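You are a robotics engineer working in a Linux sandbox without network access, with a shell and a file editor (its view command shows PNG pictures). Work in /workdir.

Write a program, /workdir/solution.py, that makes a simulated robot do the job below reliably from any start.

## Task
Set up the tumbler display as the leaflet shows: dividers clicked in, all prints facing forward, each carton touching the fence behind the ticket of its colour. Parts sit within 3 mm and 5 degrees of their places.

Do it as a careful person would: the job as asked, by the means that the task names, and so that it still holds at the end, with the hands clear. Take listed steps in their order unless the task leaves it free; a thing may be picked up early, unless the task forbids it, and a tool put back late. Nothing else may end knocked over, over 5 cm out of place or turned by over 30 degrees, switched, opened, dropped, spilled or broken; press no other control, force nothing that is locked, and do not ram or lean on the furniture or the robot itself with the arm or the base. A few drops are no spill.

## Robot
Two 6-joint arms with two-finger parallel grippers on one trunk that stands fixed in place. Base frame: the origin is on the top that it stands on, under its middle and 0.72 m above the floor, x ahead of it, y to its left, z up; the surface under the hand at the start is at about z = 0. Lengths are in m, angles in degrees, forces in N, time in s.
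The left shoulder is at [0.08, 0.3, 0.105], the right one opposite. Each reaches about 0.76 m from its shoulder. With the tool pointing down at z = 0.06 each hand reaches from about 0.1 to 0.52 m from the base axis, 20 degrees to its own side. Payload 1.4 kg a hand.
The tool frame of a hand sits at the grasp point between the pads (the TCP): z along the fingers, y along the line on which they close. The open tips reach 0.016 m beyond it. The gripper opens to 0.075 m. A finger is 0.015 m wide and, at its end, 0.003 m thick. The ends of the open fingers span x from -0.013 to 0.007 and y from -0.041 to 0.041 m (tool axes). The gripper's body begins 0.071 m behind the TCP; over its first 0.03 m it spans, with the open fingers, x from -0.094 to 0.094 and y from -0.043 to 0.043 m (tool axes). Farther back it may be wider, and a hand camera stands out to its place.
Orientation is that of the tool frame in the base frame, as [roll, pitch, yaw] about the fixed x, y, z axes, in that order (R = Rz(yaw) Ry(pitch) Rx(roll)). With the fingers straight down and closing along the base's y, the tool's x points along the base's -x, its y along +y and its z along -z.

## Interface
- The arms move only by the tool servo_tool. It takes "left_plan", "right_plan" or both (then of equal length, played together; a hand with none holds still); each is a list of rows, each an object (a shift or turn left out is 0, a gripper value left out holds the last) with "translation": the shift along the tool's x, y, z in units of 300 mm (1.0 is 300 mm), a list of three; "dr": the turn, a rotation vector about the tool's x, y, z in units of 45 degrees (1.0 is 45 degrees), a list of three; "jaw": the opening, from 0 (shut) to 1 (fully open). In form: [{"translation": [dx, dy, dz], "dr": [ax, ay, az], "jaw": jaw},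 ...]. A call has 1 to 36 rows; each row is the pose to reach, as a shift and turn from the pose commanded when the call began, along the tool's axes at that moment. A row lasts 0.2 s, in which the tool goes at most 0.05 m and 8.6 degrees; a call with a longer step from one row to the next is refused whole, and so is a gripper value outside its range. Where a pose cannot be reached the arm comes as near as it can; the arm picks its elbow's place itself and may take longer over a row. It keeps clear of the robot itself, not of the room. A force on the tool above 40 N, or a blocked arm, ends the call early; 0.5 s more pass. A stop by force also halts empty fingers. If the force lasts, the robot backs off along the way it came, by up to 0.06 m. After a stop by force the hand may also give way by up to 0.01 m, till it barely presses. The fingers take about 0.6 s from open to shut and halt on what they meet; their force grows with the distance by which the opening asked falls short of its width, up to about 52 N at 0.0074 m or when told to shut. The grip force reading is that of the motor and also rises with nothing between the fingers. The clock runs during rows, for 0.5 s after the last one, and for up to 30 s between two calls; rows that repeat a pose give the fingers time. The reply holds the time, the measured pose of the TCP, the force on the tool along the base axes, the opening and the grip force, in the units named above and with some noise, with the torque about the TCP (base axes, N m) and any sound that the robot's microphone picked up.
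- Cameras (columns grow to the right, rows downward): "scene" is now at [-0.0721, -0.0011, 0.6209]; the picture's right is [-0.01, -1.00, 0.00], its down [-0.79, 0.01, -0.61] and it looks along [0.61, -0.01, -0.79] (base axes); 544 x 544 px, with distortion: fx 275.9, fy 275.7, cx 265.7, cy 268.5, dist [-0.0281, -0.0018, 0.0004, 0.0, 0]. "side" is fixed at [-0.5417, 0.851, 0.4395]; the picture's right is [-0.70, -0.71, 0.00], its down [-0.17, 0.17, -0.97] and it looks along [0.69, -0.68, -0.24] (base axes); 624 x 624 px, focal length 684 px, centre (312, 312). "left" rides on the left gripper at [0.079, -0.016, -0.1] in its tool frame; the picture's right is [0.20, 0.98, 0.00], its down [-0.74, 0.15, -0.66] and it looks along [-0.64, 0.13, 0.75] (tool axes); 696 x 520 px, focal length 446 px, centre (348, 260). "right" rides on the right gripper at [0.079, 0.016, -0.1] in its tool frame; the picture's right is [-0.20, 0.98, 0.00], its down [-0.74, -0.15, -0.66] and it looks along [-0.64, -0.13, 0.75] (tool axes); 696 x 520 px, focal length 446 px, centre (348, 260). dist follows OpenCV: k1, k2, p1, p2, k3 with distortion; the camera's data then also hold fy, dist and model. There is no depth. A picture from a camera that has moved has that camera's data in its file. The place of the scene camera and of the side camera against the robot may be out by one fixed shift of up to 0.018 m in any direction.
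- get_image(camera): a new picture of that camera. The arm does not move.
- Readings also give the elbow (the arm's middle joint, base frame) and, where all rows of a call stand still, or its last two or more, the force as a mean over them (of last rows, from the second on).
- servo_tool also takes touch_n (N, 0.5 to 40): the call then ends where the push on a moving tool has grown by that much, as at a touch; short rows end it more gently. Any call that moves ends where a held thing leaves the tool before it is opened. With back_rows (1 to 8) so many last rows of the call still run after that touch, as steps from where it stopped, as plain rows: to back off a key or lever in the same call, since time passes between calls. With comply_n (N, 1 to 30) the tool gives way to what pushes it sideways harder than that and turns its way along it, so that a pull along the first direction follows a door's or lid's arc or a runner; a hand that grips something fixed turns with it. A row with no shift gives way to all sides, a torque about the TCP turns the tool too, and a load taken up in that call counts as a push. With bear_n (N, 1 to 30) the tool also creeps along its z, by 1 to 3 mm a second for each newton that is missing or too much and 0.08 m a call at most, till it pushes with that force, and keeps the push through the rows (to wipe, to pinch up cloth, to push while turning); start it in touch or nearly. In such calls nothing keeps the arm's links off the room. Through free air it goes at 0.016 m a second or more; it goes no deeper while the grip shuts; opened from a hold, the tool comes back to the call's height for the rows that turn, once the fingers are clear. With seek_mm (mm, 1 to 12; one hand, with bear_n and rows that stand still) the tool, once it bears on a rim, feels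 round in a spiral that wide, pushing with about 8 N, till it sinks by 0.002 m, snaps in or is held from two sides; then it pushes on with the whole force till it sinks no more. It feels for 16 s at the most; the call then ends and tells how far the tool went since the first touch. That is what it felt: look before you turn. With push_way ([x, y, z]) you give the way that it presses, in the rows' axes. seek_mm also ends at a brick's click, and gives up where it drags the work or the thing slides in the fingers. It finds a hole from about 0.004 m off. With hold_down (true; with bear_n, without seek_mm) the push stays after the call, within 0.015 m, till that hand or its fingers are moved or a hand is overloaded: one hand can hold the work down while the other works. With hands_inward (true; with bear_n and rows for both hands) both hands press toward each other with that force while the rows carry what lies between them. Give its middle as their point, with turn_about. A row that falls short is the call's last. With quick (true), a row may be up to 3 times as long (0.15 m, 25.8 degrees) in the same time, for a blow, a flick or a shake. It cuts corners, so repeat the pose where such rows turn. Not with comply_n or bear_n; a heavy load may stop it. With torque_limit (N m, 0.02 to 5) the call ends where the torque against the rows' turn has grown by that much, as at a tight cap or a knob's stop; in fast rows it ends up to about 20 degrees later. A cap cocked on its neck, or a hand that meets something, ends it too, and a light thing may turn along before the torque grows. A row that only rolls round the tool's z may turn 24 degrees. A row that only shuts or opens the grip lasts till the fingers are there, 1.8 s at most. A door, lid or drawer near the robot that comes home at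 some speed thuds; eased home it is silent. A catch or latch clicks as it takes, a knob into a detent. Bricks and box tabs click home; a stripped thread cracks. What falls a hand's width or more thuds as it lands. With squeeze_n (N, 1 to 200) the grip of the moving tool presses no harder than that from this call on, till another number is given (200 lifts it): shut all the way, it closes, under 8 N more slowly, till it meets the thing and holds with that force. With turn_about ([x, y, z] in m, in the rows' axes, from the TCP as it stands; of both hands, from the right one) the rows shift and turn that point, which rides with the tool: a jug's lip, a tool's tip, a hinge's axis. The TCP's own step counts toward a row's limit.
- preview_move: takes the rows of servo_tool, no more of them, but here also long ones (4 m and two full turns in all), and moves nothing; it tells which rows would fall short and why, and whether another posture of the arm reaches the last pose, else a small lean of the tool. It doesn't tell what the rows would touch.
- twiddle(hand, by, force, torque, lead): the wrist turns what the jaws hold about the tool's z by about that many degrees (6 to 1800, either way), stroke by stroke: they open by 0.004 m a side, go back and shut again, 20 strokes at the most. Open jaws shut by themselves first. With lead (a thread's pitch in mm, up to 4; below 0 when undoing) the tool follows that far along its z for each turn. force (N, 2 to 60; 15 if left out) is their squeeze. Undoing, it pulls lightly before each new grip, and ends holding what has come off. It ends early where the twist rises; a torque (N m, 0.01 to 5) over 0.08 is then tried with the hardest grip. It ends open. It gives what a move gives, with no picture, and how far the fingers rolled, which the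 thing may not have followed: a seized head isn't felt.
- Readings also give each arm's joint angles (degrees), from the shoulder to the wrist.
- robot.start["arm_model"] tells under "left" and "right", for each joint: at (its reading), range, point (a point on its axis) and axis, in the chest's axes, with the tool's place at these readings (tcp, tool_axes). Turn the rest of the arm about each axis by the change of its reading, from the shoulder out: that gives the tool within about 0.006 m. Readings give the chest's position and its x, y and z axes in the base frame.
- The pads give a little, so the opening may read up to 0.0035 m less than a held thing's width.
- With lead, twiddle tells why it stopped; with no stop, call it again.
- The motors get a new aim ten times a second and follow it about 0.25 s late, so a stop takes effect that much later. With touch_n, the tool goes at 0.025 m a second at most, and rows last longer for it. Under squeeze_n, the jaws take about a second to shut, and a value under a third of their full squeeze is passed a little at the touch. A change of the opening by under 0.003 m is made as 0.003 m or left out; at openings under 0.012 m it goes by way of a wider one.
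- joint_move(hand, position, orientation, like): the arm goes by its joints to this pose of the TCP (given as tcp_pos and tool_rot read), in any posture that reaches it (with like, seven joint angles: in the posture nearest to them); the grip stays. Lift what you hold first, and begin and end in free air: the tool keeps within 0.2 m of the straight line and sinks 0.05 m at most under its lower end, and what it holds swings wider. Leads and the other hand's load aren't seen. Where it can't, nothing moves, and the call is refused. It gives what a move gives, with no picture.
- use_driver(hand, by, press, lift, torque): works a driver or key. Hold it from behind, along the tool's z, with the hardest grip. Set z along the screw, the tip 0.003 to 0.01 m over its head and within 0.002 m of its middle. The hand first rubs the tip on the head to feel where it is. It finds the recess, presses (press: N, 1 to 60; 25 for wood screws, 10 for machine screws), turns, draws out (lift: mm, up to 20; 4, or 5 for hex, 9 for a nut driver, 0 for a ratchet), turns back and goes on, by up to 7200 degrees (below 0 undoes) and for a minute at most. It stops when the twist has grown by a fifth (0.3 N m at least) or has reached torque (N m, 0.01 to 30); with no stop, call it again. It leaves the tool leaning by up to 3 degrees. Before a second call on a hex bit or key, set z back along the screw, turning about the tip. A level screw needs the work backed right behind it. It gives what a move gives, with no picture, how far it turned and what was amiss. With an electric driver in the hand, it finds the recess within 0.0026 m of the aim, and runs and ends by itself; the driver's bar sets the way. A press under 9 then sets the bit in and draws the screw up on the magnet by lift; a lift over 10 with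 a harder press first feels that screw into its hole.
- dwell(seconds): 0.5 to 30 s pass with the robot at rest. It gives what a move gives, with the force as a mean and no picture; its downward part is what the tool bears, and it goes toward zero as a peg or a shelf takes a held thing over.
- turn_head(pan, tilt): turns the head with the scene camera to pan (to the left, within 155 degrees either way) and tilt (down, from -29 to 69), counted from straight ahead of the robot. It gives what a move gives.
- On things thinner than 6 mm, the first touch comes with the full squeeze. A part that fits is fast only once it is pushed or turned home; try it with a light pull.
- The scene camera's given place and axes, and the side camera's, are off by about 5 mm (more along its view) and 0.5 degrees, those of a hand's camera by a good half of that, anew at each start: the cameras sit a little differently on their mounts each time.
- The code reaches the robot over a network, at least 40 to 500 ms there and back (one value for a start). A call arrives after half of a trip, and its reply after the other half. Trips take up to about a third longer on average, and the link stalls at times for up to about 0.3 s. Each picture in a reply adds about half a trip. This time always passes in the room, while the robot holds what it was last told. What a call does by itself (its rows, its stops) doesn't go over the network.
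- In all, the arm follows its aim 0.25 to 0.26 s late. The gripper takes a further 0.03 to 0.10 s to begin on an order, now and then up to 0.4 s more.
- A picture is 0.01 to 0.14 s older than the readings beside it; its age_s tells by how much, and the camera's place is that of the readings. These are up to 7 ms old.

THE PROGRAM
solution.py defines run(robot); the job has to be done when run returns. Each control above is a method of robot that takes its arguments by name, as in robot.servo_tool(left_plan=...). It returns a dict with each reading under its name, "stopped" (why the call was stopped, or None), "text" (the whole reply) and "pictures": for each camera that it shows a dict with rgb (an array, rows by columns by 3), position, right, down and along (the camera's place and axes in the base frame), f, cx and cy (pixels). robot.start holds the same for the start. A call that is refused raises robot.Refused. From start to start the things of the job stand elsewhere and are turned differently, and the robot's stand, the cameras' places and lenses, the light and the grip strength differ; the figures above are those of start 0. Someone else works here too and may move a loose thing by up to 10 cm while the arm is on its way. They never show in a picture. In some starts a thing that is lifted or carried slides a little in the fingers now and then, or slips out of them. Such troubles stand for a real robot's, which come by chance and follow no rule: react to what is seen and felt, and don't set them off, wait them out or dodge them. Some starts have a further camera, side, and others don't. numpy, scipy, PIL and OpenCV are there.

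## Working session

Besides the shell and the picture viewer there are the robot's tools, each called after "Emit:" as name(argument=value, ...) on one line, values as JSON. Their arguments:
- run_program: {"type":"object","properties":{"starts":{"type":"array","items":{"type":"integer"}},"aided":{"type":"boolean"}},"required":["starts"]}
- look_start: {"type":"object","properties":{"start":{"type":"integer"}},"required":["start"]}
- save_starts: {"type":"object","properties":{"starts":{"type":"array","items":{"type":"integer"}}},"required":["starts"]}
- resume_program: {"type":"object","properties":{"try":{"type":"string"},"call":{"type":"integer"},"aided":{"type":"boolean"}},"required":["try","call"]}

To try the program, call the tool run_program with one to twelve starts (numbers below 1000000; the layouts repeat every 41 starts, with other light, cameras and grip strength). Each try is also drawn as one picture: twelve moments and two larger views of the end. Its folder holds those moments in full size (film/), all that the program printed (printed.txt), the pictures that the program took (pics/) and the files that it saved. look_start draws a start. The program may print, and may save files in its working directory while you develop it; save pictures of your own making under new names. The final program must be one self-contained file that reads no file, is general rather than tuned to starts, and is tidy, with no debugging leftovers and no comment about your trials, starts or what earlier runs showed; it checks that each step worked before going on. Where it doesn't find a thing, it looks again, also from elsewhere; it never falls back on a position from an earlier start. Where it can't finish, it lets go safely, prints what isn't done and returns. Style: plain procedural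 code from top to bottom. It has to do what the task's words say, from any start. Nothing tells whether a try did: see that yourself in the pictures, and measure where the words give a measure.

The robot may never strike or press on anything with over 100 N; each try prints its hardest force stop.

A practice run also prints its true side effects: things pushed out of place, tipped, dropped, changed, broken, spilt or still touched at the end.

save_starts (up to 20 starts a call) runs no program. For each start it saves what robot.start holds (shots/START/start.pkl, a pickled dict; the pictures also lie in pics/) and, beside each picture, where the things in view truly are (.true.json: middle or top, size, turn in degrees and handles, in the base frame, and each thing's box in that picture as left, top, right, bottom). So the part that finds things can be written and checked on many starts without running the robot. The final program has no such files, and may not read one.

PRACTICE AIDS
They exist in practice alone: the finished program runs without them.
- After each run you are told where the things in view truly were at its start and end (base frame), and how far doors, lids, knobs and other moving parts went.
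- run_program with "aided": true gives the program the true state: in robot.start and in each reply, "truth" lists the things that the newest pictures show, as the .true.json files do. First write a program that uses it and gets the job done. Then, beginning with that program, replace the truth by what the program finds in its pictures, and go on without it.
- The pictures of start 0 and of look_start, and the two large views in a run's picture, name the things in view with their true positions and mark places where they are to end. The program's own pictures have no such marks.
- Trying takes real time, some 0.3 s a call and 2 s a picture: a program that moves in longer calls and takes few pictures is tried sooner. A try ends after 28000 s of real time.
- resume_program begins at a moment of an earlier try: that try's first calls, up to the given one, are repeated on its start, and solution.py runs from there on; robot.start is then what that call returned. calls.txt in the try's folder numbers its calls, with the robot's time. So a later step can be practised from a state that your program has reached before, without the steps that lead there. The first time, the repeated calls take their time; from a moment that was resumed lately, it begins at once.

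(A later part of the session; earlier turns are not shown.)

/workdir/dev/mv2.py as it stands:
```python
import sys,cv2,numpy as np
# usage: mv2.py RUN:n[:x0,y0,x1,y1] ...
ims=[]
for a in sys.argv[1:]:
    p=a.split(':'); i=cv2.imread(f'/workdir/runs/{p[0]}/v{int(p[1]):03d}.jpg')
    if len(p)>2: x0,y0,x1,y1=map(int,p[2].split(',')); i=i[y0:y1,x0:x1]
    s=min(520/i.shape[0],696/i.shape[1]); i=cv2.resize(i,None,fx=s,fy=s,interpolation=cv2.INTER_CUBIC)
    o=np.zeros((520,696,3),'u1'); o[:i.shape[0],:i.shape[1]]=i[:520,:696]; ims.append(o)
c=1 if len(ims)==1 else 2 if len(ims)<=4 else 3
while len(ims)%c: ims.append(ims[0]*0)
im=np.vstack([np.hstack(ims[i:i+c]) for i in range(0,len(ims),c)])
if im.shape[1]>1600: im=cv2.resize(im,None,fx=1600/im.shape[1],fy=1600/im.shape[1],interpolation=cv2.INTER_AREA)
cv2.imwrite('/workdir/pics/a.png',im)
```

```bash
cd /workdir; S='s/\[\([-0-9.]* [-0-9.]*\) [-0-9.]* | [-0-9.]* [-0-9.]* \([-0-9.]*\)\] lag \[\([-0-9.]* [-0-9.]*\) [-0-9.]* | [-0-9.]* [-0-9.]* /[\1 \2] lag [\3 /'; sed -n '1,88p' runs/026_start205/out.txt | grep 'DRAG\|drag\|stopped\|ease\|candid' | sed "$S" | cut -c1-150; echo; sed -n '1,215p' runs/026_start207/out.txt | grep 'DRAG\|drag\|stopped\|ease\|candid' | sed "$S" | cut -c1-150
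```

```text
  deck ease [0.00 0.00 0.00 0.00 0.00 0.00 0.00 0.00 0.00 0.00 0.00 0.00] 0.0
   candidate [274.0 8.9 0.0 | -0.0 -0.0 -127.5] [1.00 0.83 -0.02 1.00]
   candidate [354.0 8.9 0.0 | -0.0 -0.0 -137.5] [1.00 1.00 -0.02 1.00]
DRAG right deck [0.0 72.0 38.0 | -180.0 0.0 0.0] 4 of 4 [274.0 28.9 0.0 | 0.0 -0.0 -167.5] [354.0 8.9 0.0 | -0.0 -0.0 -137.5]
  drag 2 [47.7 -29.6 -16.3] lag [-0.0 -0.0 -0.0] grip [-1.5 0.2 -0.8 | 0.1 8.6 -0.6] 0.0121 [-4.1  2.7 -2.5]
  drag 2 [38.6 -21.3 -6.9] lag [-37.7 -7.1 -7.3] grip [-4.6 -0.1 -0.3 | -1.1 14.2 -1.2] 0.0126 [-15.4  -6.4  -5. ]
DRAG right deck [0.0 72.0 38.0 | -180.0 0.0 0.0] 3 of 3 [289.8 25.9 0.0 | 0.0 0.0 -154.5] [354.0 8.9 0.0 | -0.0 -0.0 -137.5]
  drag 1 [38.7 -20.2 -6.4] lag [0.0 0.0 -0.0] grip [-1.5 0.2 -1.3 | -0.3 9.2 -0.5] 0.0121 [-15.3  -4.5  -2.6]
  stopped: stopped in row 7 (right hand): the force on the tool passed its limit at 48 N (the readings are from after the stop); the commanded pose is
  drag 1 [28.4 -13.4 -0.7] lag [-41.4 -12.9 -5.4] grip [-12.3 0.0 2.1 | -1.3 11.5 0.2] 0.0121 [6.2 7.2 5.1]
DRAG right deck [0.0 72.0 38.0 | -180.0 0.0 0.0] 3 of 3 [303.5 24.6 0.0 | 0.0 0.0 -147.8] [354.0 8.9 0.0 | -0.0 -0.0 -137.5]
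  drag 1 [28.3 -12.5 -0.3] lag [0.0 -0.0 0.0] grip [-1.0 1.3 -0.4 | -0.3 5.6 -0.0] 0.0121 [-12.4  -2.8   0.1]
  drag 1 [28.5 -12.6 -0.3] lag [-25.8 -11.0 -0.3] grip [-2.4 1.1 -0.6 | -1.5 11.9 0.2] 0.0124 [-18.7  -3.    0.8]

  deck ease [0.00 0.00 0.00 0.00 0.00 0.00 0.00 0.00 0.00 0.00 0.00 0.00] 0.0
   candidate [279.5 -260.4 0.0 | 0.0 0.0 -35.3] [1.00 0.36 -0.10 1.00]
   candidate [259.5 -260.4 0.0 | 0.0 0.0 -85.3] [1.00 0.39 -0.13 1.00]
   candidate [279.5 -260.4 0.0 | 0.0 0.0 174.7] [0.58 0.56 -0.15 2.00]
DRAG right deck [60.0 72.0 38.0 | 0.0 172.5 0.0] 9 of 16 [259.5 -280.4 0.0 | -0.0 -0.0 14.7] [279.5 -260.4 0.0 | 0.0 0.0 174.7]
  drag 1 [-16.4 12.8 -18.7] lag [0.0 0.0 -0.0] grip [0.9 0.2 -0.5 | -0.5 -0.9 -5.5] 0.014 [ 6.8 -1.2  2. ]
  drag 1 [-14.3 15.3 -12.4] lag [5.1 7.9 -16.1] grip [1.1 -0.9 -0.9 | -1.0 -1.2 -15.1] 0.0187 [ 3.8 -2.2  1.6]
  drag 1 [-13.9 15.3 -8.2] lag [5.2 5.6 -26.5] grip [0.9 -1.2 -2.6 | -2.7 -0.5 -21.0] 0.0211 [1.7 2.8 2.3]
  drag 1 [-13.5 14.4 -7.1] lag [0.6 -0.1 -33.4] grip [1.2 -1.9 -3.5 | -5.2 0.5 -25.6] 0.0238 [-1.5  1.2  4.3]
  drag 1 [-12.2 11.5 -4.3] lag [-4.9 -5.4 -39.6] grip [1.1 -2.3 -4.4 | -7.1 1.2 -28.4] 0.0257 [-9.1  0.7  1.6]
  drag 3 [4.1 -2.3 -14.9] lag [-12.2 -10.7 -43.1] grip [2.0 -3.0 -5.3 | -4.3 -1.3 -38.0] 0.032 [0.5 1.2 3.2]
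DRAG right deck [60.0 72.0 38.0 | 0.0 180.0 0.0] 7 of 14 [263.6 -278.6 0.0 | -0.0 -0.0 39.7] [279.5 -260.4 0.0 | 0.0 0.0 174.7]
  drag 2 [-5.0 -4.4 -15.6] lag [0.0 0.0 0.0] grip [2.5 0.5 0.2 | 2.4 -2.9 -1.1] 0.0133 [ 9.6 -1.3  0.5]
  stopped: stopped in row 7 (right hand): the force on the tool passed its limit at 40 N (the readings are from after the stop); the commanded pose is
  drag 3 [-4.3 -2.4 -24.1] lag [12.0 10.8 -9.7] grip [2.1 0.4 -0.8 | 5.6 -7.4 -7.3] 0.0156 [ 2.7 -3.8 -0.5]
DRAG right deck [60.0 72.0 38.0 | 0.0 180.0 0.0] 6 of 13 [260.4 -264.9 0.0 | -0.0 -0.0 50.6] [279.5 -260.4 0.0 | 0.0 0.0 174.7]
  drag 2 [-3.8 -2.1 -23.6] lag [-0.0 -0.0 -0.0] grip [1.5 -0.0 -0.2 | 4.3 -5.8 -8.9] 0.0164 [12.8  1.   0.1]
  drag 2 [-4.9 -1.0 -24.1] lag [25.2 18.9 -19.3] grip [2.5 3.5 -1.9 | 9.6 -10.9 -26.9] 0.0234 [19.4 -1.  -9.2]
  stopped: stopped in row 7 (right hand): the held thing left the tool; the commanded pose is now the measured one []
  drag 2 [-6.2 -2.9 -23.2] lag [55.6 28.0 -39.7] grip [88.7 32.1 -1.1 | -0.4 0.9 -58.1] 0.0 [-2.  -1.9 -2. ]
DRAG right deck [60.0 72.0 38.0 | 0.0 180.0 0.0] 6 of 13 [261.4 -266.8 0.0 | -0.0 -0.0 51.7] [279.5 -260.4 0.0 | 0.0 0.0 174.7]
  drag 2 [-5.4 -3.8 -22.7] lag [0.0 0.0 0.0] grip [1.3 0.1 -1.2 | 5.4 -5.9 -8.9] 0.0168 [12.1 -0.3  1.2]
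  drag 2 [10.4 -22.3 -10.0] lag [24.4 20.4 -19.7] grip [6.8 5.7 -3.1 | 11.6 -9.4 -14.5] 0.0242 [20.5 -1.1 -7.4]
DRAG right deck [60.0 72.0 38.0 | 0.0 180.0 0.0] 5 of 12 [262.0 -267.4 0.0 | -0.0 -0.0 51.8] [279.5 -260.4 0.0 | 0.0 0.0 174.7]
  drag 1 [-6.0 -4.1 -22.5] lag [-0.0 -0.0 -0.0] grip [0.9 0.4 -0.5 | 4.9 -5.3 -8.6] 0.0168 [12.2 -2.3 -2.5]
  stopped: stopped in row 3 (right hand): the force on the tool passed its limit at 40 N (the readings are from after the stop); the commanded pose is
  drag 1 [-6.6 -4.8 -23.0] lag [23.4 20.6 -19.1] grip [0.3 1.2 -1.0 | 6.7 -7.2 -7.1] 0.016 [ 1.3 -2.1  1.4]
  deck ease [0.00 0.00 0.00 0.00 0.00 0.00 0.00 0.00 0.00 0.00 0.00 0.00] 0.0
   candidate [282.2 -267.8 0.0 | 0.0 0.0 -78.1] [1.00 0.39 -0.13 1.00]
   candidate [282.2 -247.8 0.0 | -0.0 -0.0 -178.1] [0.58 0.56 -0.10 2.00]
DRAG right deck [90.0 72.0 38.0 | 0.0 172.5 0.0] 7 of 13 [262.2 -267.8 0.0 | -0.0 -0.0 51.9] [282.2 -247.8 0.0 | -0.0 -0.0 -178.1]
  drag 1 [-6.0 19.0 -19.8] lag [-0.0 0.0 -0.0] grip [1.6 -0.8 -0.1 | 0.6 -3.3 -7.9] 0.0144 [ 6.7  0.  -3.3]
  drag 2 [-2.8 20.1 -29.6] lag [15.0 9.2 -17.2] grip [2.9 -2.2 -0.4 | 2.0 -6.6 -23.3] 0.0218 [13.6  2.6 -8.9]
  drag 2 [-8.4 15.5 -26.5] lag [37.2 18.3 -35.8] grip [6.3 -1.6 -11.8 | 4.5 -8.8 -39.9] 0.0261 [15.7  7.4 -6.6]
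DRAG right deck [90.0 72.0 38.0 | 0.0 172.5 0.0] 6 of 12 [266.0 -274.1 0.0 | -0.0 -0.0 54.8] [282.2 -247.8 0.0 | -0.0 -0.0 -178.1]
  drag 1 [-8.1 15.2 -26.4] lag [0.0 0.0 -0.0] grip [1.8 -1.3 -0.0 | 1.7 -4.0 -8.9] 0.0152 [ 7.4 -2.2 -7.2]
  drag 1 [-8.5 15.1 -26.6] lag [17.5 16.5 -18.1] grip [3.3 0.3 -2.2 | 4.2 -7.0 -27.1] 0.0234 [ 11.7  -1.  -10.7]
  drag 1 [-10.2 22.2 -19.2] lag [40.3 27.4 -37.2] grip [7.5 -1.8 -11.6 | 3.0 -8.1 -39.1] 0.0273 [6.4 3.7 1. ]
  stopped: None ["right hand out of reach, approached as far as the arm can: row 1 (row 1: the arm can't take that pose from this posture; short by 0.
DRAG right deck [90.0 72.0 38.0 | 0.0 172.5 0.0] 6 of 12 [257.7 -276.3 0.0 | -0.0 0.0 65.6] [282.2 -247.8 0.0 | -0.0 -0.0 -178.1]
  drag 1 [-11.2 22.8 -15.7] lag [-0.0 -0.0 0.0] grip [0.7 -1.2 -0.6 | 0.1 -0.7 -4.7] 0.0137 [ 6.4 -1.8 11. ]
  drag 1 [-11.6 22.7 -15.9] lag [5.4 4.1 -14.0] grip [-0.8 -2.1 -1.5 | -0.1 -1.9 -19.1] 0.0191 [ 1.8 -0.2 12.3]
  drag 1 [-11.7 22.8 -15.9] lag [11.5 7.1 -28.2] grip [-3.2 -1.8 -2.6 | -0.4 -3.7 -33.5] 0.023 [ 3.4  2.7 11.2]
  stopped: stopped in row 5 (right hand): the held thing left the tool; the commanded pose is now the measured one []
  drag 1 [51.6 5.0 -15.4] lag [18.1 8.4 -42.3] grip [44.4 8.0 -8.8 | -3.4 -9.7 -57.6] 0.0 [-1.2 -0.2  0.7]
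DRAG right deck [60.0 72.0 38.0 | 0.0 172.5 0.0] 5 of 12 [284.8 -215.6 0.0 | -0.0 0.0 66.3] [282.2 -247.8 0.0 | -0.0 -0.0 -178.1]
RAISE 1 the deck is not where it was @ persist do_step arrange drag_deck close_on lose call 192
```

```bash
cd /workdir/dev; sed -n '84,100p' ../runs/026_start205/out.txt | grep -o 'v[0-9]* [a-z]*' | tr '\n' ' '; sed -n '112,150p' ../runs/026_start207/out.txt | grep -o 'v[0-9]* [a-z]*' | tr '\n' ' '; a=$(sed -n '84,100p' ../runs/026_start205/out.txt | grep -o 'v[0-9]* scene' | tail -1 | tr -dc 0-9); b=$(sed -n '112,150p' ../runs/026_start207/out.txt | grep -o 'v[0-9]* scene' | head -1 | tr -dc 0-9); python3 mv2.py 026_start205:$a:60,150,460,450 026_start207:$b:144,180,544,480
```

```text
v29 scene v30 right v31 scene v32 right v33 scene v34 right v35 right v36 right v37 scene v38 right v39 scene v37 right v38 right v39 right v40 scene v41 right v42 scene v43 right v44 scene v45 right v46 scene v47 right v48 right v49 right v50 scene v51 right v52 scene v53 right v54 scene v55 right v56 right v57 right v58 scene v59 right v60 scene 
```

View /workdir/pics/a.png

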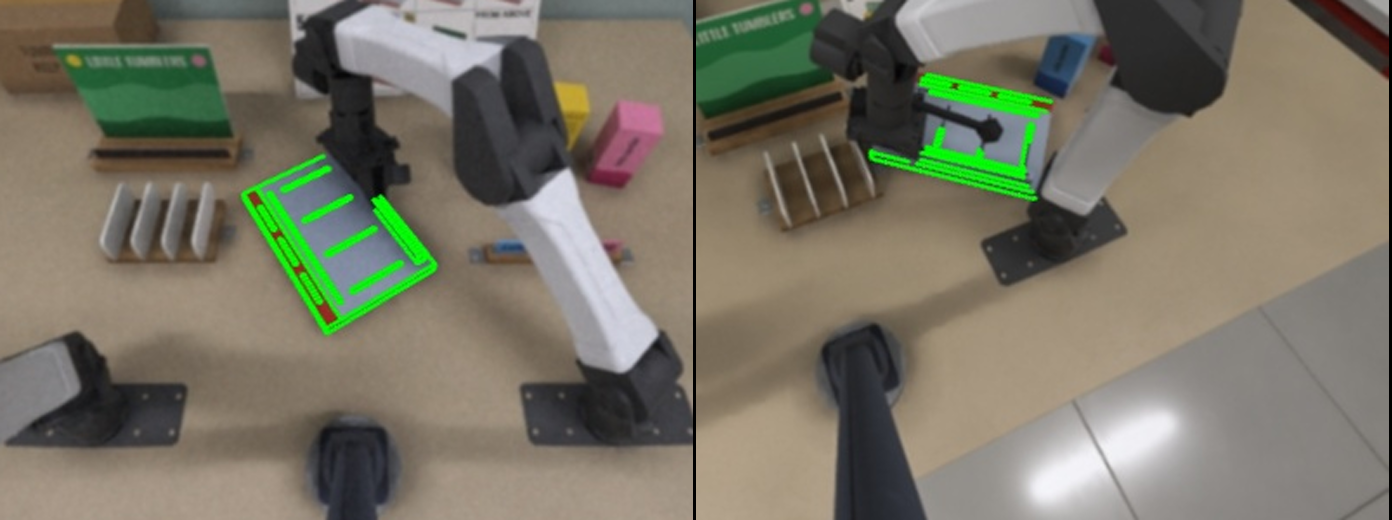

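```bash
cd /workdir; wc -l src/*; cat src/j_deck.py
```

```text
  184 src/a_geometry.py
   85 src/b_shapes.py
  183 src/c_vision.py
  172 src/d_belief.py
  214 src/e_motion.py
   57 src/f_looking.py
  160 src/f_search.py
  130 src/g_grasps.py
  238 src/h_parts.py
   83 src/i_cartons.py
  172 src/j_deck.py
  140 src/l_survey.py
  124 src/m_steps.py
   19 src/z_run.py
 1961 total

# ---------------------------------------------------------------- turning the deck to where the arms can work on it


def deck_ease(decks, steps, boxes=None):
    """For each of the steps to come and each pose of the deck: how easy the hardest step up to that one would be.
    With boxes (and one pose) the arms' room is checked too."""
    built = [box(np.eye(4), *part) for part in SHAPES['deck']['blocks']]
    built += [box(homes(kind, x)[0], SIZE[kind]) for kind, x in STEPS if (kind, x) not in steps]
    least = np.ones((len(steps) + 1, len(decks)))
    for k, (kind, x) in enumerate(steps):
        how, alive = HANDLING[kind], np.flatnonzero(least[k] > 0)
        best = np.zeros(len(alive))
        display = [(to_box @ inv(decks[0]), half) for to_box, half in built if boxes]
        gone = [name for step in steps[:k] if step[0] != kind for name in parts_for(*step)]
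        takes = np.sort([[ease(hand, taking(kind, pose_of(name)), how['opening'], obstacles(name, *gone, *on_deck()) + display)
                          for hand in HANDS] for name in parts_for(kind, x)], 0)[-1 - sum(s[0] == kind == 'divider' for s in steps[:k])]
        if kind == 'carton':
            takes[:] = takes.max()
        for hand, take in zip(HANDS, takes) if len(alive) else ():
            body = hand_balls(hand, how['loose'])[FINGERS:]
            for home in homes(kind, x):
                tools = setting(kind, home)
                limit = np.minimum(take, gap(carry(tools, body[:, :3]), body[:, 3], built).min(0) / 0.015)
                limit = np.minimum(limit, 1.2 - 0.7 * GRASPS[kind][1])
                for some in np.array_split(np.flatnonzero(limit > 0), 8):
                    poses = decks[alive, None] @ tools[:, None, some]
                    eases = ease(hand, poses, how['loose'], boxes and boxes + display, boxes and PRESS.get(kind))
                    best = np.maximum(best, np.minimum(eases, limit[some]).max(1, initial=0))
        least[k + 1] = 0
        least[k + 1, alive] = np.minimum(least[k, alive], best)
        built.append(box(homes(kind, x)[0], SIZE[kind]))
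    return least[1:]


def worth_of(eases):
    """How good a pose of the deck is: from 0 to 1, by how many steps in a row are easy there."""
    eases = np.sqrt(np.minimum(2 * eases, 1))
    return (eases[0] + eases.mean(0) + eases[-1]) / 3


def on_deck():
    return ['deck'] + riders_of('deck')


def deck_way(steps, now):
    """Poses that lead the deck, past all that stands round it, to a place that is worth clearly more for these
    steps than now; and that place's worth."""
    here, boxes = pose_of('deck'), obstacles(*on_deck())
    x, y, yaw = np.mgrid[-10:11, -10:11, -18:19]
    decks = place(here[0, 3] + x * 0.02, here[1, 3] + y * 0.02, yaw_of(here) + yaw * 10 * DEG)
    rim = shape(ring(0, 0, *SIZE['deck'][:2], 10), [], 15)['points']
    room = gap(carry(decks, rim), 0, boxes[1:] + [box(shift(*BASE[hand][:2]), (100, 210, 100)) for hand in HANDS])
    free = (room > min(0.008, room[10, 10, 18] - 0.003)) & (np.abs(decks[..., 0, 3] - 0.31) < max(0.13, abs(here[0, 3] - 0.31) + 0.01))
    toll = np.where(free, 100 * np.maximum(0, 0.03 - room), np.inf)
    strides = norm(np.mgrid[-1:2, -1:2, -1:2], axis=0)
    cost = np.where(x * x + y * y + yaw * yaw, np.inf, 0)
    for _ in range(40):
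        cost = np.minimum(cost, grey_erosion(cost, structure=-strides, mode='constant', cval=np.inf) + toll)
    cells = np.argwhere(np.isfinite(cost) & (room > 0.015) & ((x + y + yaw) % 3 == 0))
    worth = worth_of(deck_ease(decks[tuple(cells.T)], steps))
    bonus = 3 * np.minimum(room - 0.04, 0)[tuple(cells.T)] - 0.004 * cost[tuple(cells.T)]
    best, cost = (now + 0.03 if now > 0.1 else -1, [], now), np.pad(cost, 1, constant_values=np.inf)
    for _ in range(30 if len(cells) else 0):
        k = np.where(worth > 0, worth + bonus, -np.inf).argmax()
        if worth[k] <= 0 or worth[k] + bonus[k] < best[0] + 0.03:
            break
        exact, way, cell = worth_of(deck_ease(decks[tuple(cells[k])][None], steps, boxes))[0], [], cells[k]
        while cost[tuple(cell + 1)] > 0:
            way.insert(0, decks[tuple(cell)])
            around = cost[tuple(slice(i, i + 3) for i in cell)] + np.where(strides, strides, np.inf)
            cell = cell + np.unravel_index(around.argmin(), around.shape) - 1
        if exact > now + 0.03 and exact + bonus[k] > best[0]:
            grips = grips_for(way)
            exact *= grips < 5
            if exact and exact + bonus[k] - 0.02 * grips > best[0]:
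                best = exact + bonus[k] - 0.02 * grips, way, exact
                DEV.say('   candidate', f(way[-1]), g([worth[k], exact, bonus[k], grips], 2))  #D
        near = np.abs(cells - cells[k]).max(1) <= 2
        worth[near] = np.minimum(worth[near], exact + 0.1)
        worth[k] = 0
    return best[1:]


def deck_grasp(way):
    """The hand, the handle (the deck's ridge, or the header once that is in it) and the grasp that bring the deck
    farthest along these poses, and over how many of them."""
    handle = 'header' if THINGS['header']['on'] == 'deck' else 'deck'
    here, grasps, best = pose_of('deck'), inv(pose_of('deck')) @ pose_of(handle) @ GRASPS[handle][0], (0, None, None, 0)
    lead = np.clip(wrap(yaw_of(way[-1]) - yaw_of(here)), -25 * DEG, 25 * DEG)
    tools = np.array(way)[:, None] @ grasps
    ahead = shift(*tools[..., :3, 3].T).swapaxes(0, 1)
    ahead = ahead @ turn(2, lead) @ inv(ahead) @ tools
    for hand in HANDS:
        start = ease(hand, taking(handle, pose_of(handle))[:2], HANDLING[handle]['opening'], obstacles(handle))
        along = np.minimum.accumulate(np.minimum(start, ease(hand, np.stack([tools, ahead]), 0.02, obstacles(*on_deck()))))
        score = np.sqrt(np.clip(along, 0, 0.5)).sum(0) * (1 - 0.3 * GRASPS[handle][1] - 2 * grasps[:, 2, 3])
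        if score.max() > best[0]:
            best = (score.max(), hand, score.argmax(), (along[:, score.argmax()] > 0).sum())
    return best[1], handle, best[2], best[3]


def grips_for(way):
    """How many grips it takes to bring the deck along these poses; 5 stands for too many."""
    here, grips = THINGS['deck']['at'], 0
    while way and grips < 5:
        count = deck_grasp(way)[3]
        THINGS['deck']['at'], way, grips = way[count - 1], way[count:], grips + 1 if count else 5
    THINGS['deck']['at'] = here
    return grips


def drag_deck(way):
    """Slides the deck along these poses, as far as one grip allows. The grip gives, so the hand has to lead.
    Gives the poses that are left."""
    hand, handle, chosen, count = deck_grasp(way)
    if not count:
        return []
    DEV.say('DRAG', hand, handle, f(GRASPS[handle][0][chosen]), count, 'of', len(way), f(pose_of('deck')), f(way[-1]))  #D
    park(other(hand))
    close_on(hand, handle, chosen, (RIDGE[0] if handle == 'deck' else SIZE[handle])[1] * MM)
    aim, grasp = pose_of(hand), inv(pose_of('deck')) @ pose_of(hand)
    for _ in range(count + 6):
        misses = np.array([twist(inv(pose_of('deck')) @ T) for T in way[:count]]) * (1, 1, 0, 0, 0, 1)
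        sizes = np.hypot(norm(misses[:, :2], axis=1) / 0.02, misses[:, 5] / (10 * DEG))
        if sizes[-1] < 0.4:
            break
        k = min(sizes.argmin() + (2 if sizes.min() < 1 else 1), count - 1)
        miss = misses[k] * min(0.9, 2 / sizes[k])
        goal = pose_of('deck') @ nudge(miss) @ inv(pose_of('deck')) @ aim
        lag = twist(inv(pose_of('deck') @ nudge(miss) @ grasp) @ goal)
        if slack(ik(hand, goal)) < 0 or norm(lag[:3]) > 0.07 or norm(lag[3:]) > 48 * DEG:
            break
        before = pose_of(hand)
        stop = glide(hand, [aim, goal], 0.008, np.zeros((2, 6)))
        aim, moved = goal, twist(inv(pose_of('deck')) @ pose_of(hand) @ inv(before) @ pose_of('deck'))
        displace('deck', moved * (0.8, 0.8, 0, 0, 0, 0.7), (10, 10, 0, 0, 0, 6))
        found = look(['scene', hand], 'deck')
        DEV.say('  drag', k, f(inv(way[k]) @ pose_of('deck')), 'lag', f(lag), 'grip', f(inv(pose_of('deck') @ grasp) @ pose_of(hand)), ARMS[hand]['width'], ARMS[hand]['force'])  #D
        if stop or not found or ARMS[hand]['width'] < 0.0015:
            break
    glide(hand, [aim, pose_of('deck') @ grasp], 0.008, np.zeros((2, 6)))
    let_go(hand, HANDLING[handle]['loose'])
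    doubt('deck', (5, 5, 0, 0, 0, 3))
    look(['scene', hand], 'deck')
    return way[sizes.argmin() + (sizes.min() < 0.8):]


def arrange(steps):
    """Brings the deck to where the next steps are easy; cartons that hem it in are set aside first."""
    aside = []
    for attempt in range(7):
        eases = deck_ease(pose_of('deck')[None], steps, obstacles(*on_deck()))
        now = worth_of(eases)[0]
        DEV.say('  deck ease', g(eases, 2), now)  #D
        if now > 0.8 or (eases[0, 0] > 0.25 and (steps != STEPS or attempt > 1)):
            return
        way, worth = deck_way(steps, now)
        cartons = [name for name, thing in THINGS.items() if thing['kind'] == 'carton' and thing['on'] is None
                   and name not in aside and norm(pose_of(name)[:2, 3] - pose_of('deck')[:2, 3]) < 0.3]
        if worth < 0.45 and cartons:
            aside.append(min(cartons, key=lambda name: norm(pose_of(name)[:2, 3] - pose_of('deck')[:2, 3])))
            spot, score = free_spot(aside[-1], None)
            if score > -1:
                move_carton(aside[-1], spot)
        elif not way:
            return
        else:
            for _ in range(5):
                way = drag_deck(way)
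                if len(way) < 2 or worth_of(deck_ease(pose_of('deck')[None], steps, obstacles(*on_deck())))[0] > worth - 0.05:
                    break
```

```bash
cd /workdir; cat src/e_motion.py
```

```text
# ---------------------------------------------------------------- moving an arm

ROOM = [box(shift(z=-1), (4000, 4000, 1000)), box(shift(-0.04), (150, 80, 700)), box(np.eye(4), (100, 100, 100))]
PARKED = {hand: np.array([-25 * SIDE[hand], -30, 72, 48, 0, 0]) * DEG for hand in HANDS}
STIFFNESS = np.array([80, 80, 80, 10, 10, 10])
SHORT = 'the arm did not get there'
EMPTY = 0.0012
WEIGHT = {'header': 0.45, 'carton': 1.0}
FRICTION = np.array([0.12, 0.25, 0.14, 0.16, 0.18, 0.16]) * DEG


class Trouble(Exception):
    """A step did not work."""


def other(hand):
    return HANDS[1 - HANDS.index(hand)]


def read(reply):
    for hand, arm in ARMS.items():
        R = Rotation.from_euler('xyz', reply[hand + '_tool_rot'], degrees=True).as_matrix()
        q = (np.array(reply[hand + '_joint angles'])[[0, 1, 3, 4, 5, 6]] - (0, 0, 0, 0, 90, 0)) * DEG
        q[[0, 4, 5]] *= SIDE[hand]
        arm['q'] = angles_near(hand, pose(R, reply[hand + '_tcp_pos']), q)
        arm['width'] = reply[hand + '_gripper_width']
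        arm['force'] = np.array(reply[hand + '_contact_force'])


def check_grips():
    """Notes a part that has left the fingers as lost somewhere under them."""
    for hand in HANDS:
        for name in riders_of(hand):
            if ARMS[hand]['width'] < max(EMPTY, SIZE[THINGS[name]['kind']][1] * MM - 0.008):
                here = pose_of(name)
                set_thing(name, None, place(*here[:2, 3], yaw_of(here)), ON_TABLE, lost=True)
                raise Trouble(f'the {name} slipped out of the fingers')


def send(hand, aims, opening=None, **options):
    """Gives the motors these angles, a row each. Tells why the arm stopped early, if it did."""
    arm = ARMS[hand]
    for first in range(0, len(aims), 36):
        part = aims[first:first + 36]
        steps = [twist(inv(fk(hand, arm['aim'])) @ T) for T in fk(hand, part)]
        rows = [{'translation': list(v[:3] / 0.3), 'dr': list(v[3:] / (45 * DEG))} for v in steps]
        if opening is not None:
            rows[0]['jaw'] = float(np.clip(opening / OPENING, 0, 1))
        reply = WORLD['robot'].servo_tool(**{hand + '_plan': rows}, **options)
        DEV.sent(hand, part, opening, options, reply)  #D
        read(reply)
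        arm['aim'] = part[-1]
        arm['heard'] += reply['text']
        check_grips()
        if reply['stopped'] or 'out of reach' in reply['text']:
            DEV.say('  stopped:', reply['stopped'], [x for x in reply['text'].splitlines() if 'short' in x])  #D
            arm['aim'] = arm['q']
            return reply['stopped'] or SHORT
    return None


def in_rows(hand, way, step, angle):
    """Spaces rows along a finely sampled way, so that the tool goes at most a step and an angle from row to row."""
    D = inv(fk(hand, way[:-1])) @ fk(hand, way[1:])
    turns = Rotation.from_matrix(D[:, :3, :3]).magnitude()
    count = np.r_[0, np.cumsum(np.maximum(norm(D[:, :3, 3], axis=1) / step, turns / (angle * DEG)) + 1e-6)]
    marks = np.linspace(0, count[-1], int(count[-1]) + 2)[1:]
    return np.stack([np.interp(marks, count, angles) for angles in way.T], 1)


def drive(hand, way, step=0.008, angle=3, pushes=0, **options):
    """Takes the arm through true joint angles. The soft joints' aim leads by their friction and by their load:
    what the hand holds, and the pushes that it is to give (forces, and torques about the origin)."""
    arm, tools = ARMS[hand], fk(hand, way)
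    pushes = pushes + np.zeros((len(way), 6))
    for name in riders_of(hand):
        kind = THINGS[name]['kind']
        middle = (tools @ THINGS[name]['at'] @ shift(z=SIZE[kind][2] * MM / 2))[:, :3, 3]
        pushes += np.c_[0 * middle + (0, 0, 1), np.cross(middle, (0, 0, 1))] * WEIGHT.get(kind, 0)
    pushes[:, 3:] -= np.cross(tools[:, :3, 3], pushes[:, :3])
    way = motor_angles(hand, way) + arm['trim'] + np.einsum('nij,ni->nj', jacobian(hand, way), pushes) / STIFFNESS
    aims = [arm['aim']]
    for before, now in zip(np.vstack([arm['aim'] - FRICTION * arm['lead'], way]), way):
        arm['lead'] = np.clip(arm['lead'] + (now - before) / (0.06 * DEG), -1, 1)
        aims.append(np.clip(now + FRICTION * arm['lead'], LOW - 6 * DEG * (np.arange(6) % 2 == 0), HIGH + 1.5 * DEG))
    return send(hand, in_rows(hand, np.array(aims), step, angle), **options)


def between(A, B):
    """Poses along the straight line from A to B."""
    v = twist(inv(A) @ B)
    count = int(max(norm(v[:3]) / (4 * MM), norm(v[3:]) / DEG)) + 3
    return A @ small_moves(np.linspace(0, 1, count + 1)[1:, None] * v)


def glide(hand, goals, step=0.008, pushes=None, **options):
    """Takes the tool along straight lines through these poses, each with its push. With pushes, the first
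    pose is where it should be already."""
    if pushes is None:
        goals, pushes = [pose_of(hand)] + goals, np.zeros((len(goals) + 1, 6))
    lines = [between(A, B) for A, B in zip(goals, goals[1:])]
    way = ik(hand, np.concatenate(lines))
    if slack(way).min() < -7:
        raise Trouble('a pose is out of reach')
    pushes = np.vstack([np.linspace(a, b, len(line) + 1)[1:] for a, b, line in zip(pushes, pushes[1:], lines)])
    return drive(hand, way, step, pushes=pushes, **options)


def settle(hand, goal, point):
    """Takes the tool through free air to a pose, and trims the aim until the readings put a point that rides with
    the tool (base frame, at that pose) in its place."""
    arm = ARMS[hand]
    for _ in range(5):
        if glide(hand, [pose_of(hand), goal], 0.005, np.zeros((2, 6))):
            raise Trouble('the hand met something')
        miss = carry(pose_of(hand) @ inv(goal), point[None])[0] - point
        DEV.say('    settle', f(miss), g(arm['trim'] / DEG, 2))  #D
        if norm(miss) < 0.001:
            break
        arm['trim'] = np.clip(arm['trim'] + 0.7 * (ik(hand, goal) - true_angles(hand)), -0.8 * DEG, 0.8 * DEG)


def push(force, T):
    """A force along the axes of the frame T at its origin, as a force and a torque about the base frame's."""
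    force = T[:3, :3] @ force
    return np.r_[force, np.cross(T[:3, 3], force)]


def grip(hand, opening, squeeze=200):
    """Opens or shuts the fingers. Tells why they stopped early, if they did."""
    return send(hand, np.array([ARMS[hand]['aim']] * 3), opening, squeeze_n=squeeze)


def obstacles(*left_out):
    """Boxes for all that stands in the room, but for these things."""
    standing = [name for name, thing in THINGS.items() if thing['on'] not in HANDS and name not in left_out]
    zones = [box(pose_of(name), *zone) for name in standing for zone in KEEP_OUT.get(THINGS[name]['kind'], [])]
    return ROOM + boxes_of(standing) + zones + WORLD['unknown']


def load_balls(name):
    """Balls along the edges of a held thing, in the tool's frame."""
    points = THINGS[name]['shape']['points']
    points = points[np.unique(np.round(points / 0.025), axis=0, return_index=True)[1]]
    return np.c_[carry(THINGS[name]['at'], points), np.full(len(points), 0.003)]


def arm_boxes(hand, q):
    """The room that the other arm must leave to this one."""
    frames = joint_frames(hand, q)
    return [box(shift(*BASE[hand]), (130, 130, 150), (0, 0, -105)), box(frames[1], (150, 150, 350), (0, 0, -10)),
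            box(frames[2], (170, 140, 330), (-20, 0, -10)), box(frames[6], (260, 150, 300), (5, 0, -260))]


def clearance(hand, q, at_tool, boxes, others=True):
    """How far the arm at these angles is from the boxes and from what the robot keeps free round itself."""
    centres, radii = arm_balls(hand, q, at_tool)
    least = gap(centres, radii, boxes)
    tool, size = centres[..., -len(at_tool):, :], at_tool[:, 3]
    foot = tool - BASE[hand]
    foot[..., 2] = np.maximum(foot[..., 2], 0)
    frames = joint_frames(hand, q)
    least = np.minimum(least, ((frames[4][..., :3, 3] - BASE[hand]) * frames[0][..., :3, 0]).sum(-1) - 0.03)
    upper = carry(inv(frames[1]), tool)
    upper[..., 2] -= np.clip(upper[..., 2], 0, UPPER)
    least = np.minimum(least, (np.minimum(norm(foot, axis=-1) - 0.07, norm(upper, axis=-1) - 0.055) - size).min(-1))
    rest = true_angles(other(hand)) if others else PARKED[other(hand)]
    return np.minimum(least, gap(centres, radii, arm_boxes(other(hand), rest)))


def find_way(hand, start, goal, at_tool, boxes):
    """A way between two sets of joint angles that keeps clear of the room, and how clear it is all along."""
    need = min(0.015, *(clearance(hand, np.array([start, goal]), at_tool, boxes) - 0.003))
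    marks = np.r_[np.linspace(0, 1, 10)[1:] ** 2, np.linspace(1, 2, 9)[1:], 3 - np.linspace(1, 0, 10)[1:] ** 2]
    blend = np.maximum(0, 1 - np.abs(marks[:, None] - np.arange(4)))
    for scatters in ((0, 25, 15, 8, 30, 12, 6), (50, 30, 15, 8, 20, 10, 4), (70, 40, 25, 12, 30, 15, 6)) * 2:
        best = np.linspace(start, goal, 4)
        for attempt, scatter in enumerate(scatters):
            ways = np.repeat(best[None], 70 if scatter else 1, 0)
            noise = RANDOM.normal(size=(len(ways) - 1, 2, 6)) * 0.6 + RANDOM.normal(size=(len(ways) - 1, 1, 6)) * 0.8
            ways[1:, 1:3] = np.clip(ways[1:, 1:3] + noise * scatter * DEG * (0.5, 0.8, 0.8, 1, 0.6, 0.6),
                                    LOW + 6 * DEG, HIGH - 6 * DEG)
            gaps = clearance(hand, blend @ ways, at_tool, boxes)
            lengths = norm(np.diff(blend @ ways, axis=1, prepend=ways[:, :1]), axis=-1)
            risk = 2500 * np.maximum(0, 0.045 - gaps) ** 2 + 2000 * np.maximum(0, need + 0.001 - gaps)
            best = ways[(lengths * (1 + risk) + 0.02 * risk).sum(1).argmin()]
            way = np.vstack([np.linspace(a, b, 40, endpoint=False) for a, b in zip(best, best[1:])] + [goal])
            gaps = clearance(hand, way, at_tool, boxes)
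            if gaps.min() >= need and (attempt >= 3 or gaps[20:-20].min() > min(0.03, need + 0.012)):
                DEV.say('    travel', hand, attempt, 'gap', g(gaps[[0, 30, 60, 90, -1]] / MM, 0), g(gaps.min() / MM), g(goal / DEG, 0))  #D
                return way, gaps
    DEV.say('  no way', hand, g(gaps[::10] / MM, 0), g(start / DEG, 0), g(goal / DEG, 0))  #D
    raise Trouble('there is no clear way for the arm')


def travel(hand, goal, opening=None):
    """Takes the arm to these true joint angles."""
    at_tool = np.vstack([hand_balls(hand, max(ARMS[hand]['width'], opening or 0))]
                        + [load_balls(name) for name in riders_of(hand)])
    ARMS[hand]['trim'] = np.zeros(6)
    for _ in range(3):
        way, gaps = find_way(hand, true_angles(hand), goal, at_tool, obstacles() + boxes_of(riders_of(other(hand))))
        stop = drive(hand, way, np.clip(gaps * 0.9, 0.012, 0.044), 7.5, opening=opening)
        if not stop and np.abs(ARMS[hand]['aim'] - ARMS[hand]['q']).max() < 4 * DEG:
            return
        ARMS[hand]['aim'] = ARMS[hand]['q']
        if stop and stop != SHORT:
            break
    raise Trouble(stop or SHORT)


def park(hand):
    if np.abs(true_angles(hand) - PARKED[hand]).max() > 10 * DEG:
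        travel(hand, PARKED[hand])
```

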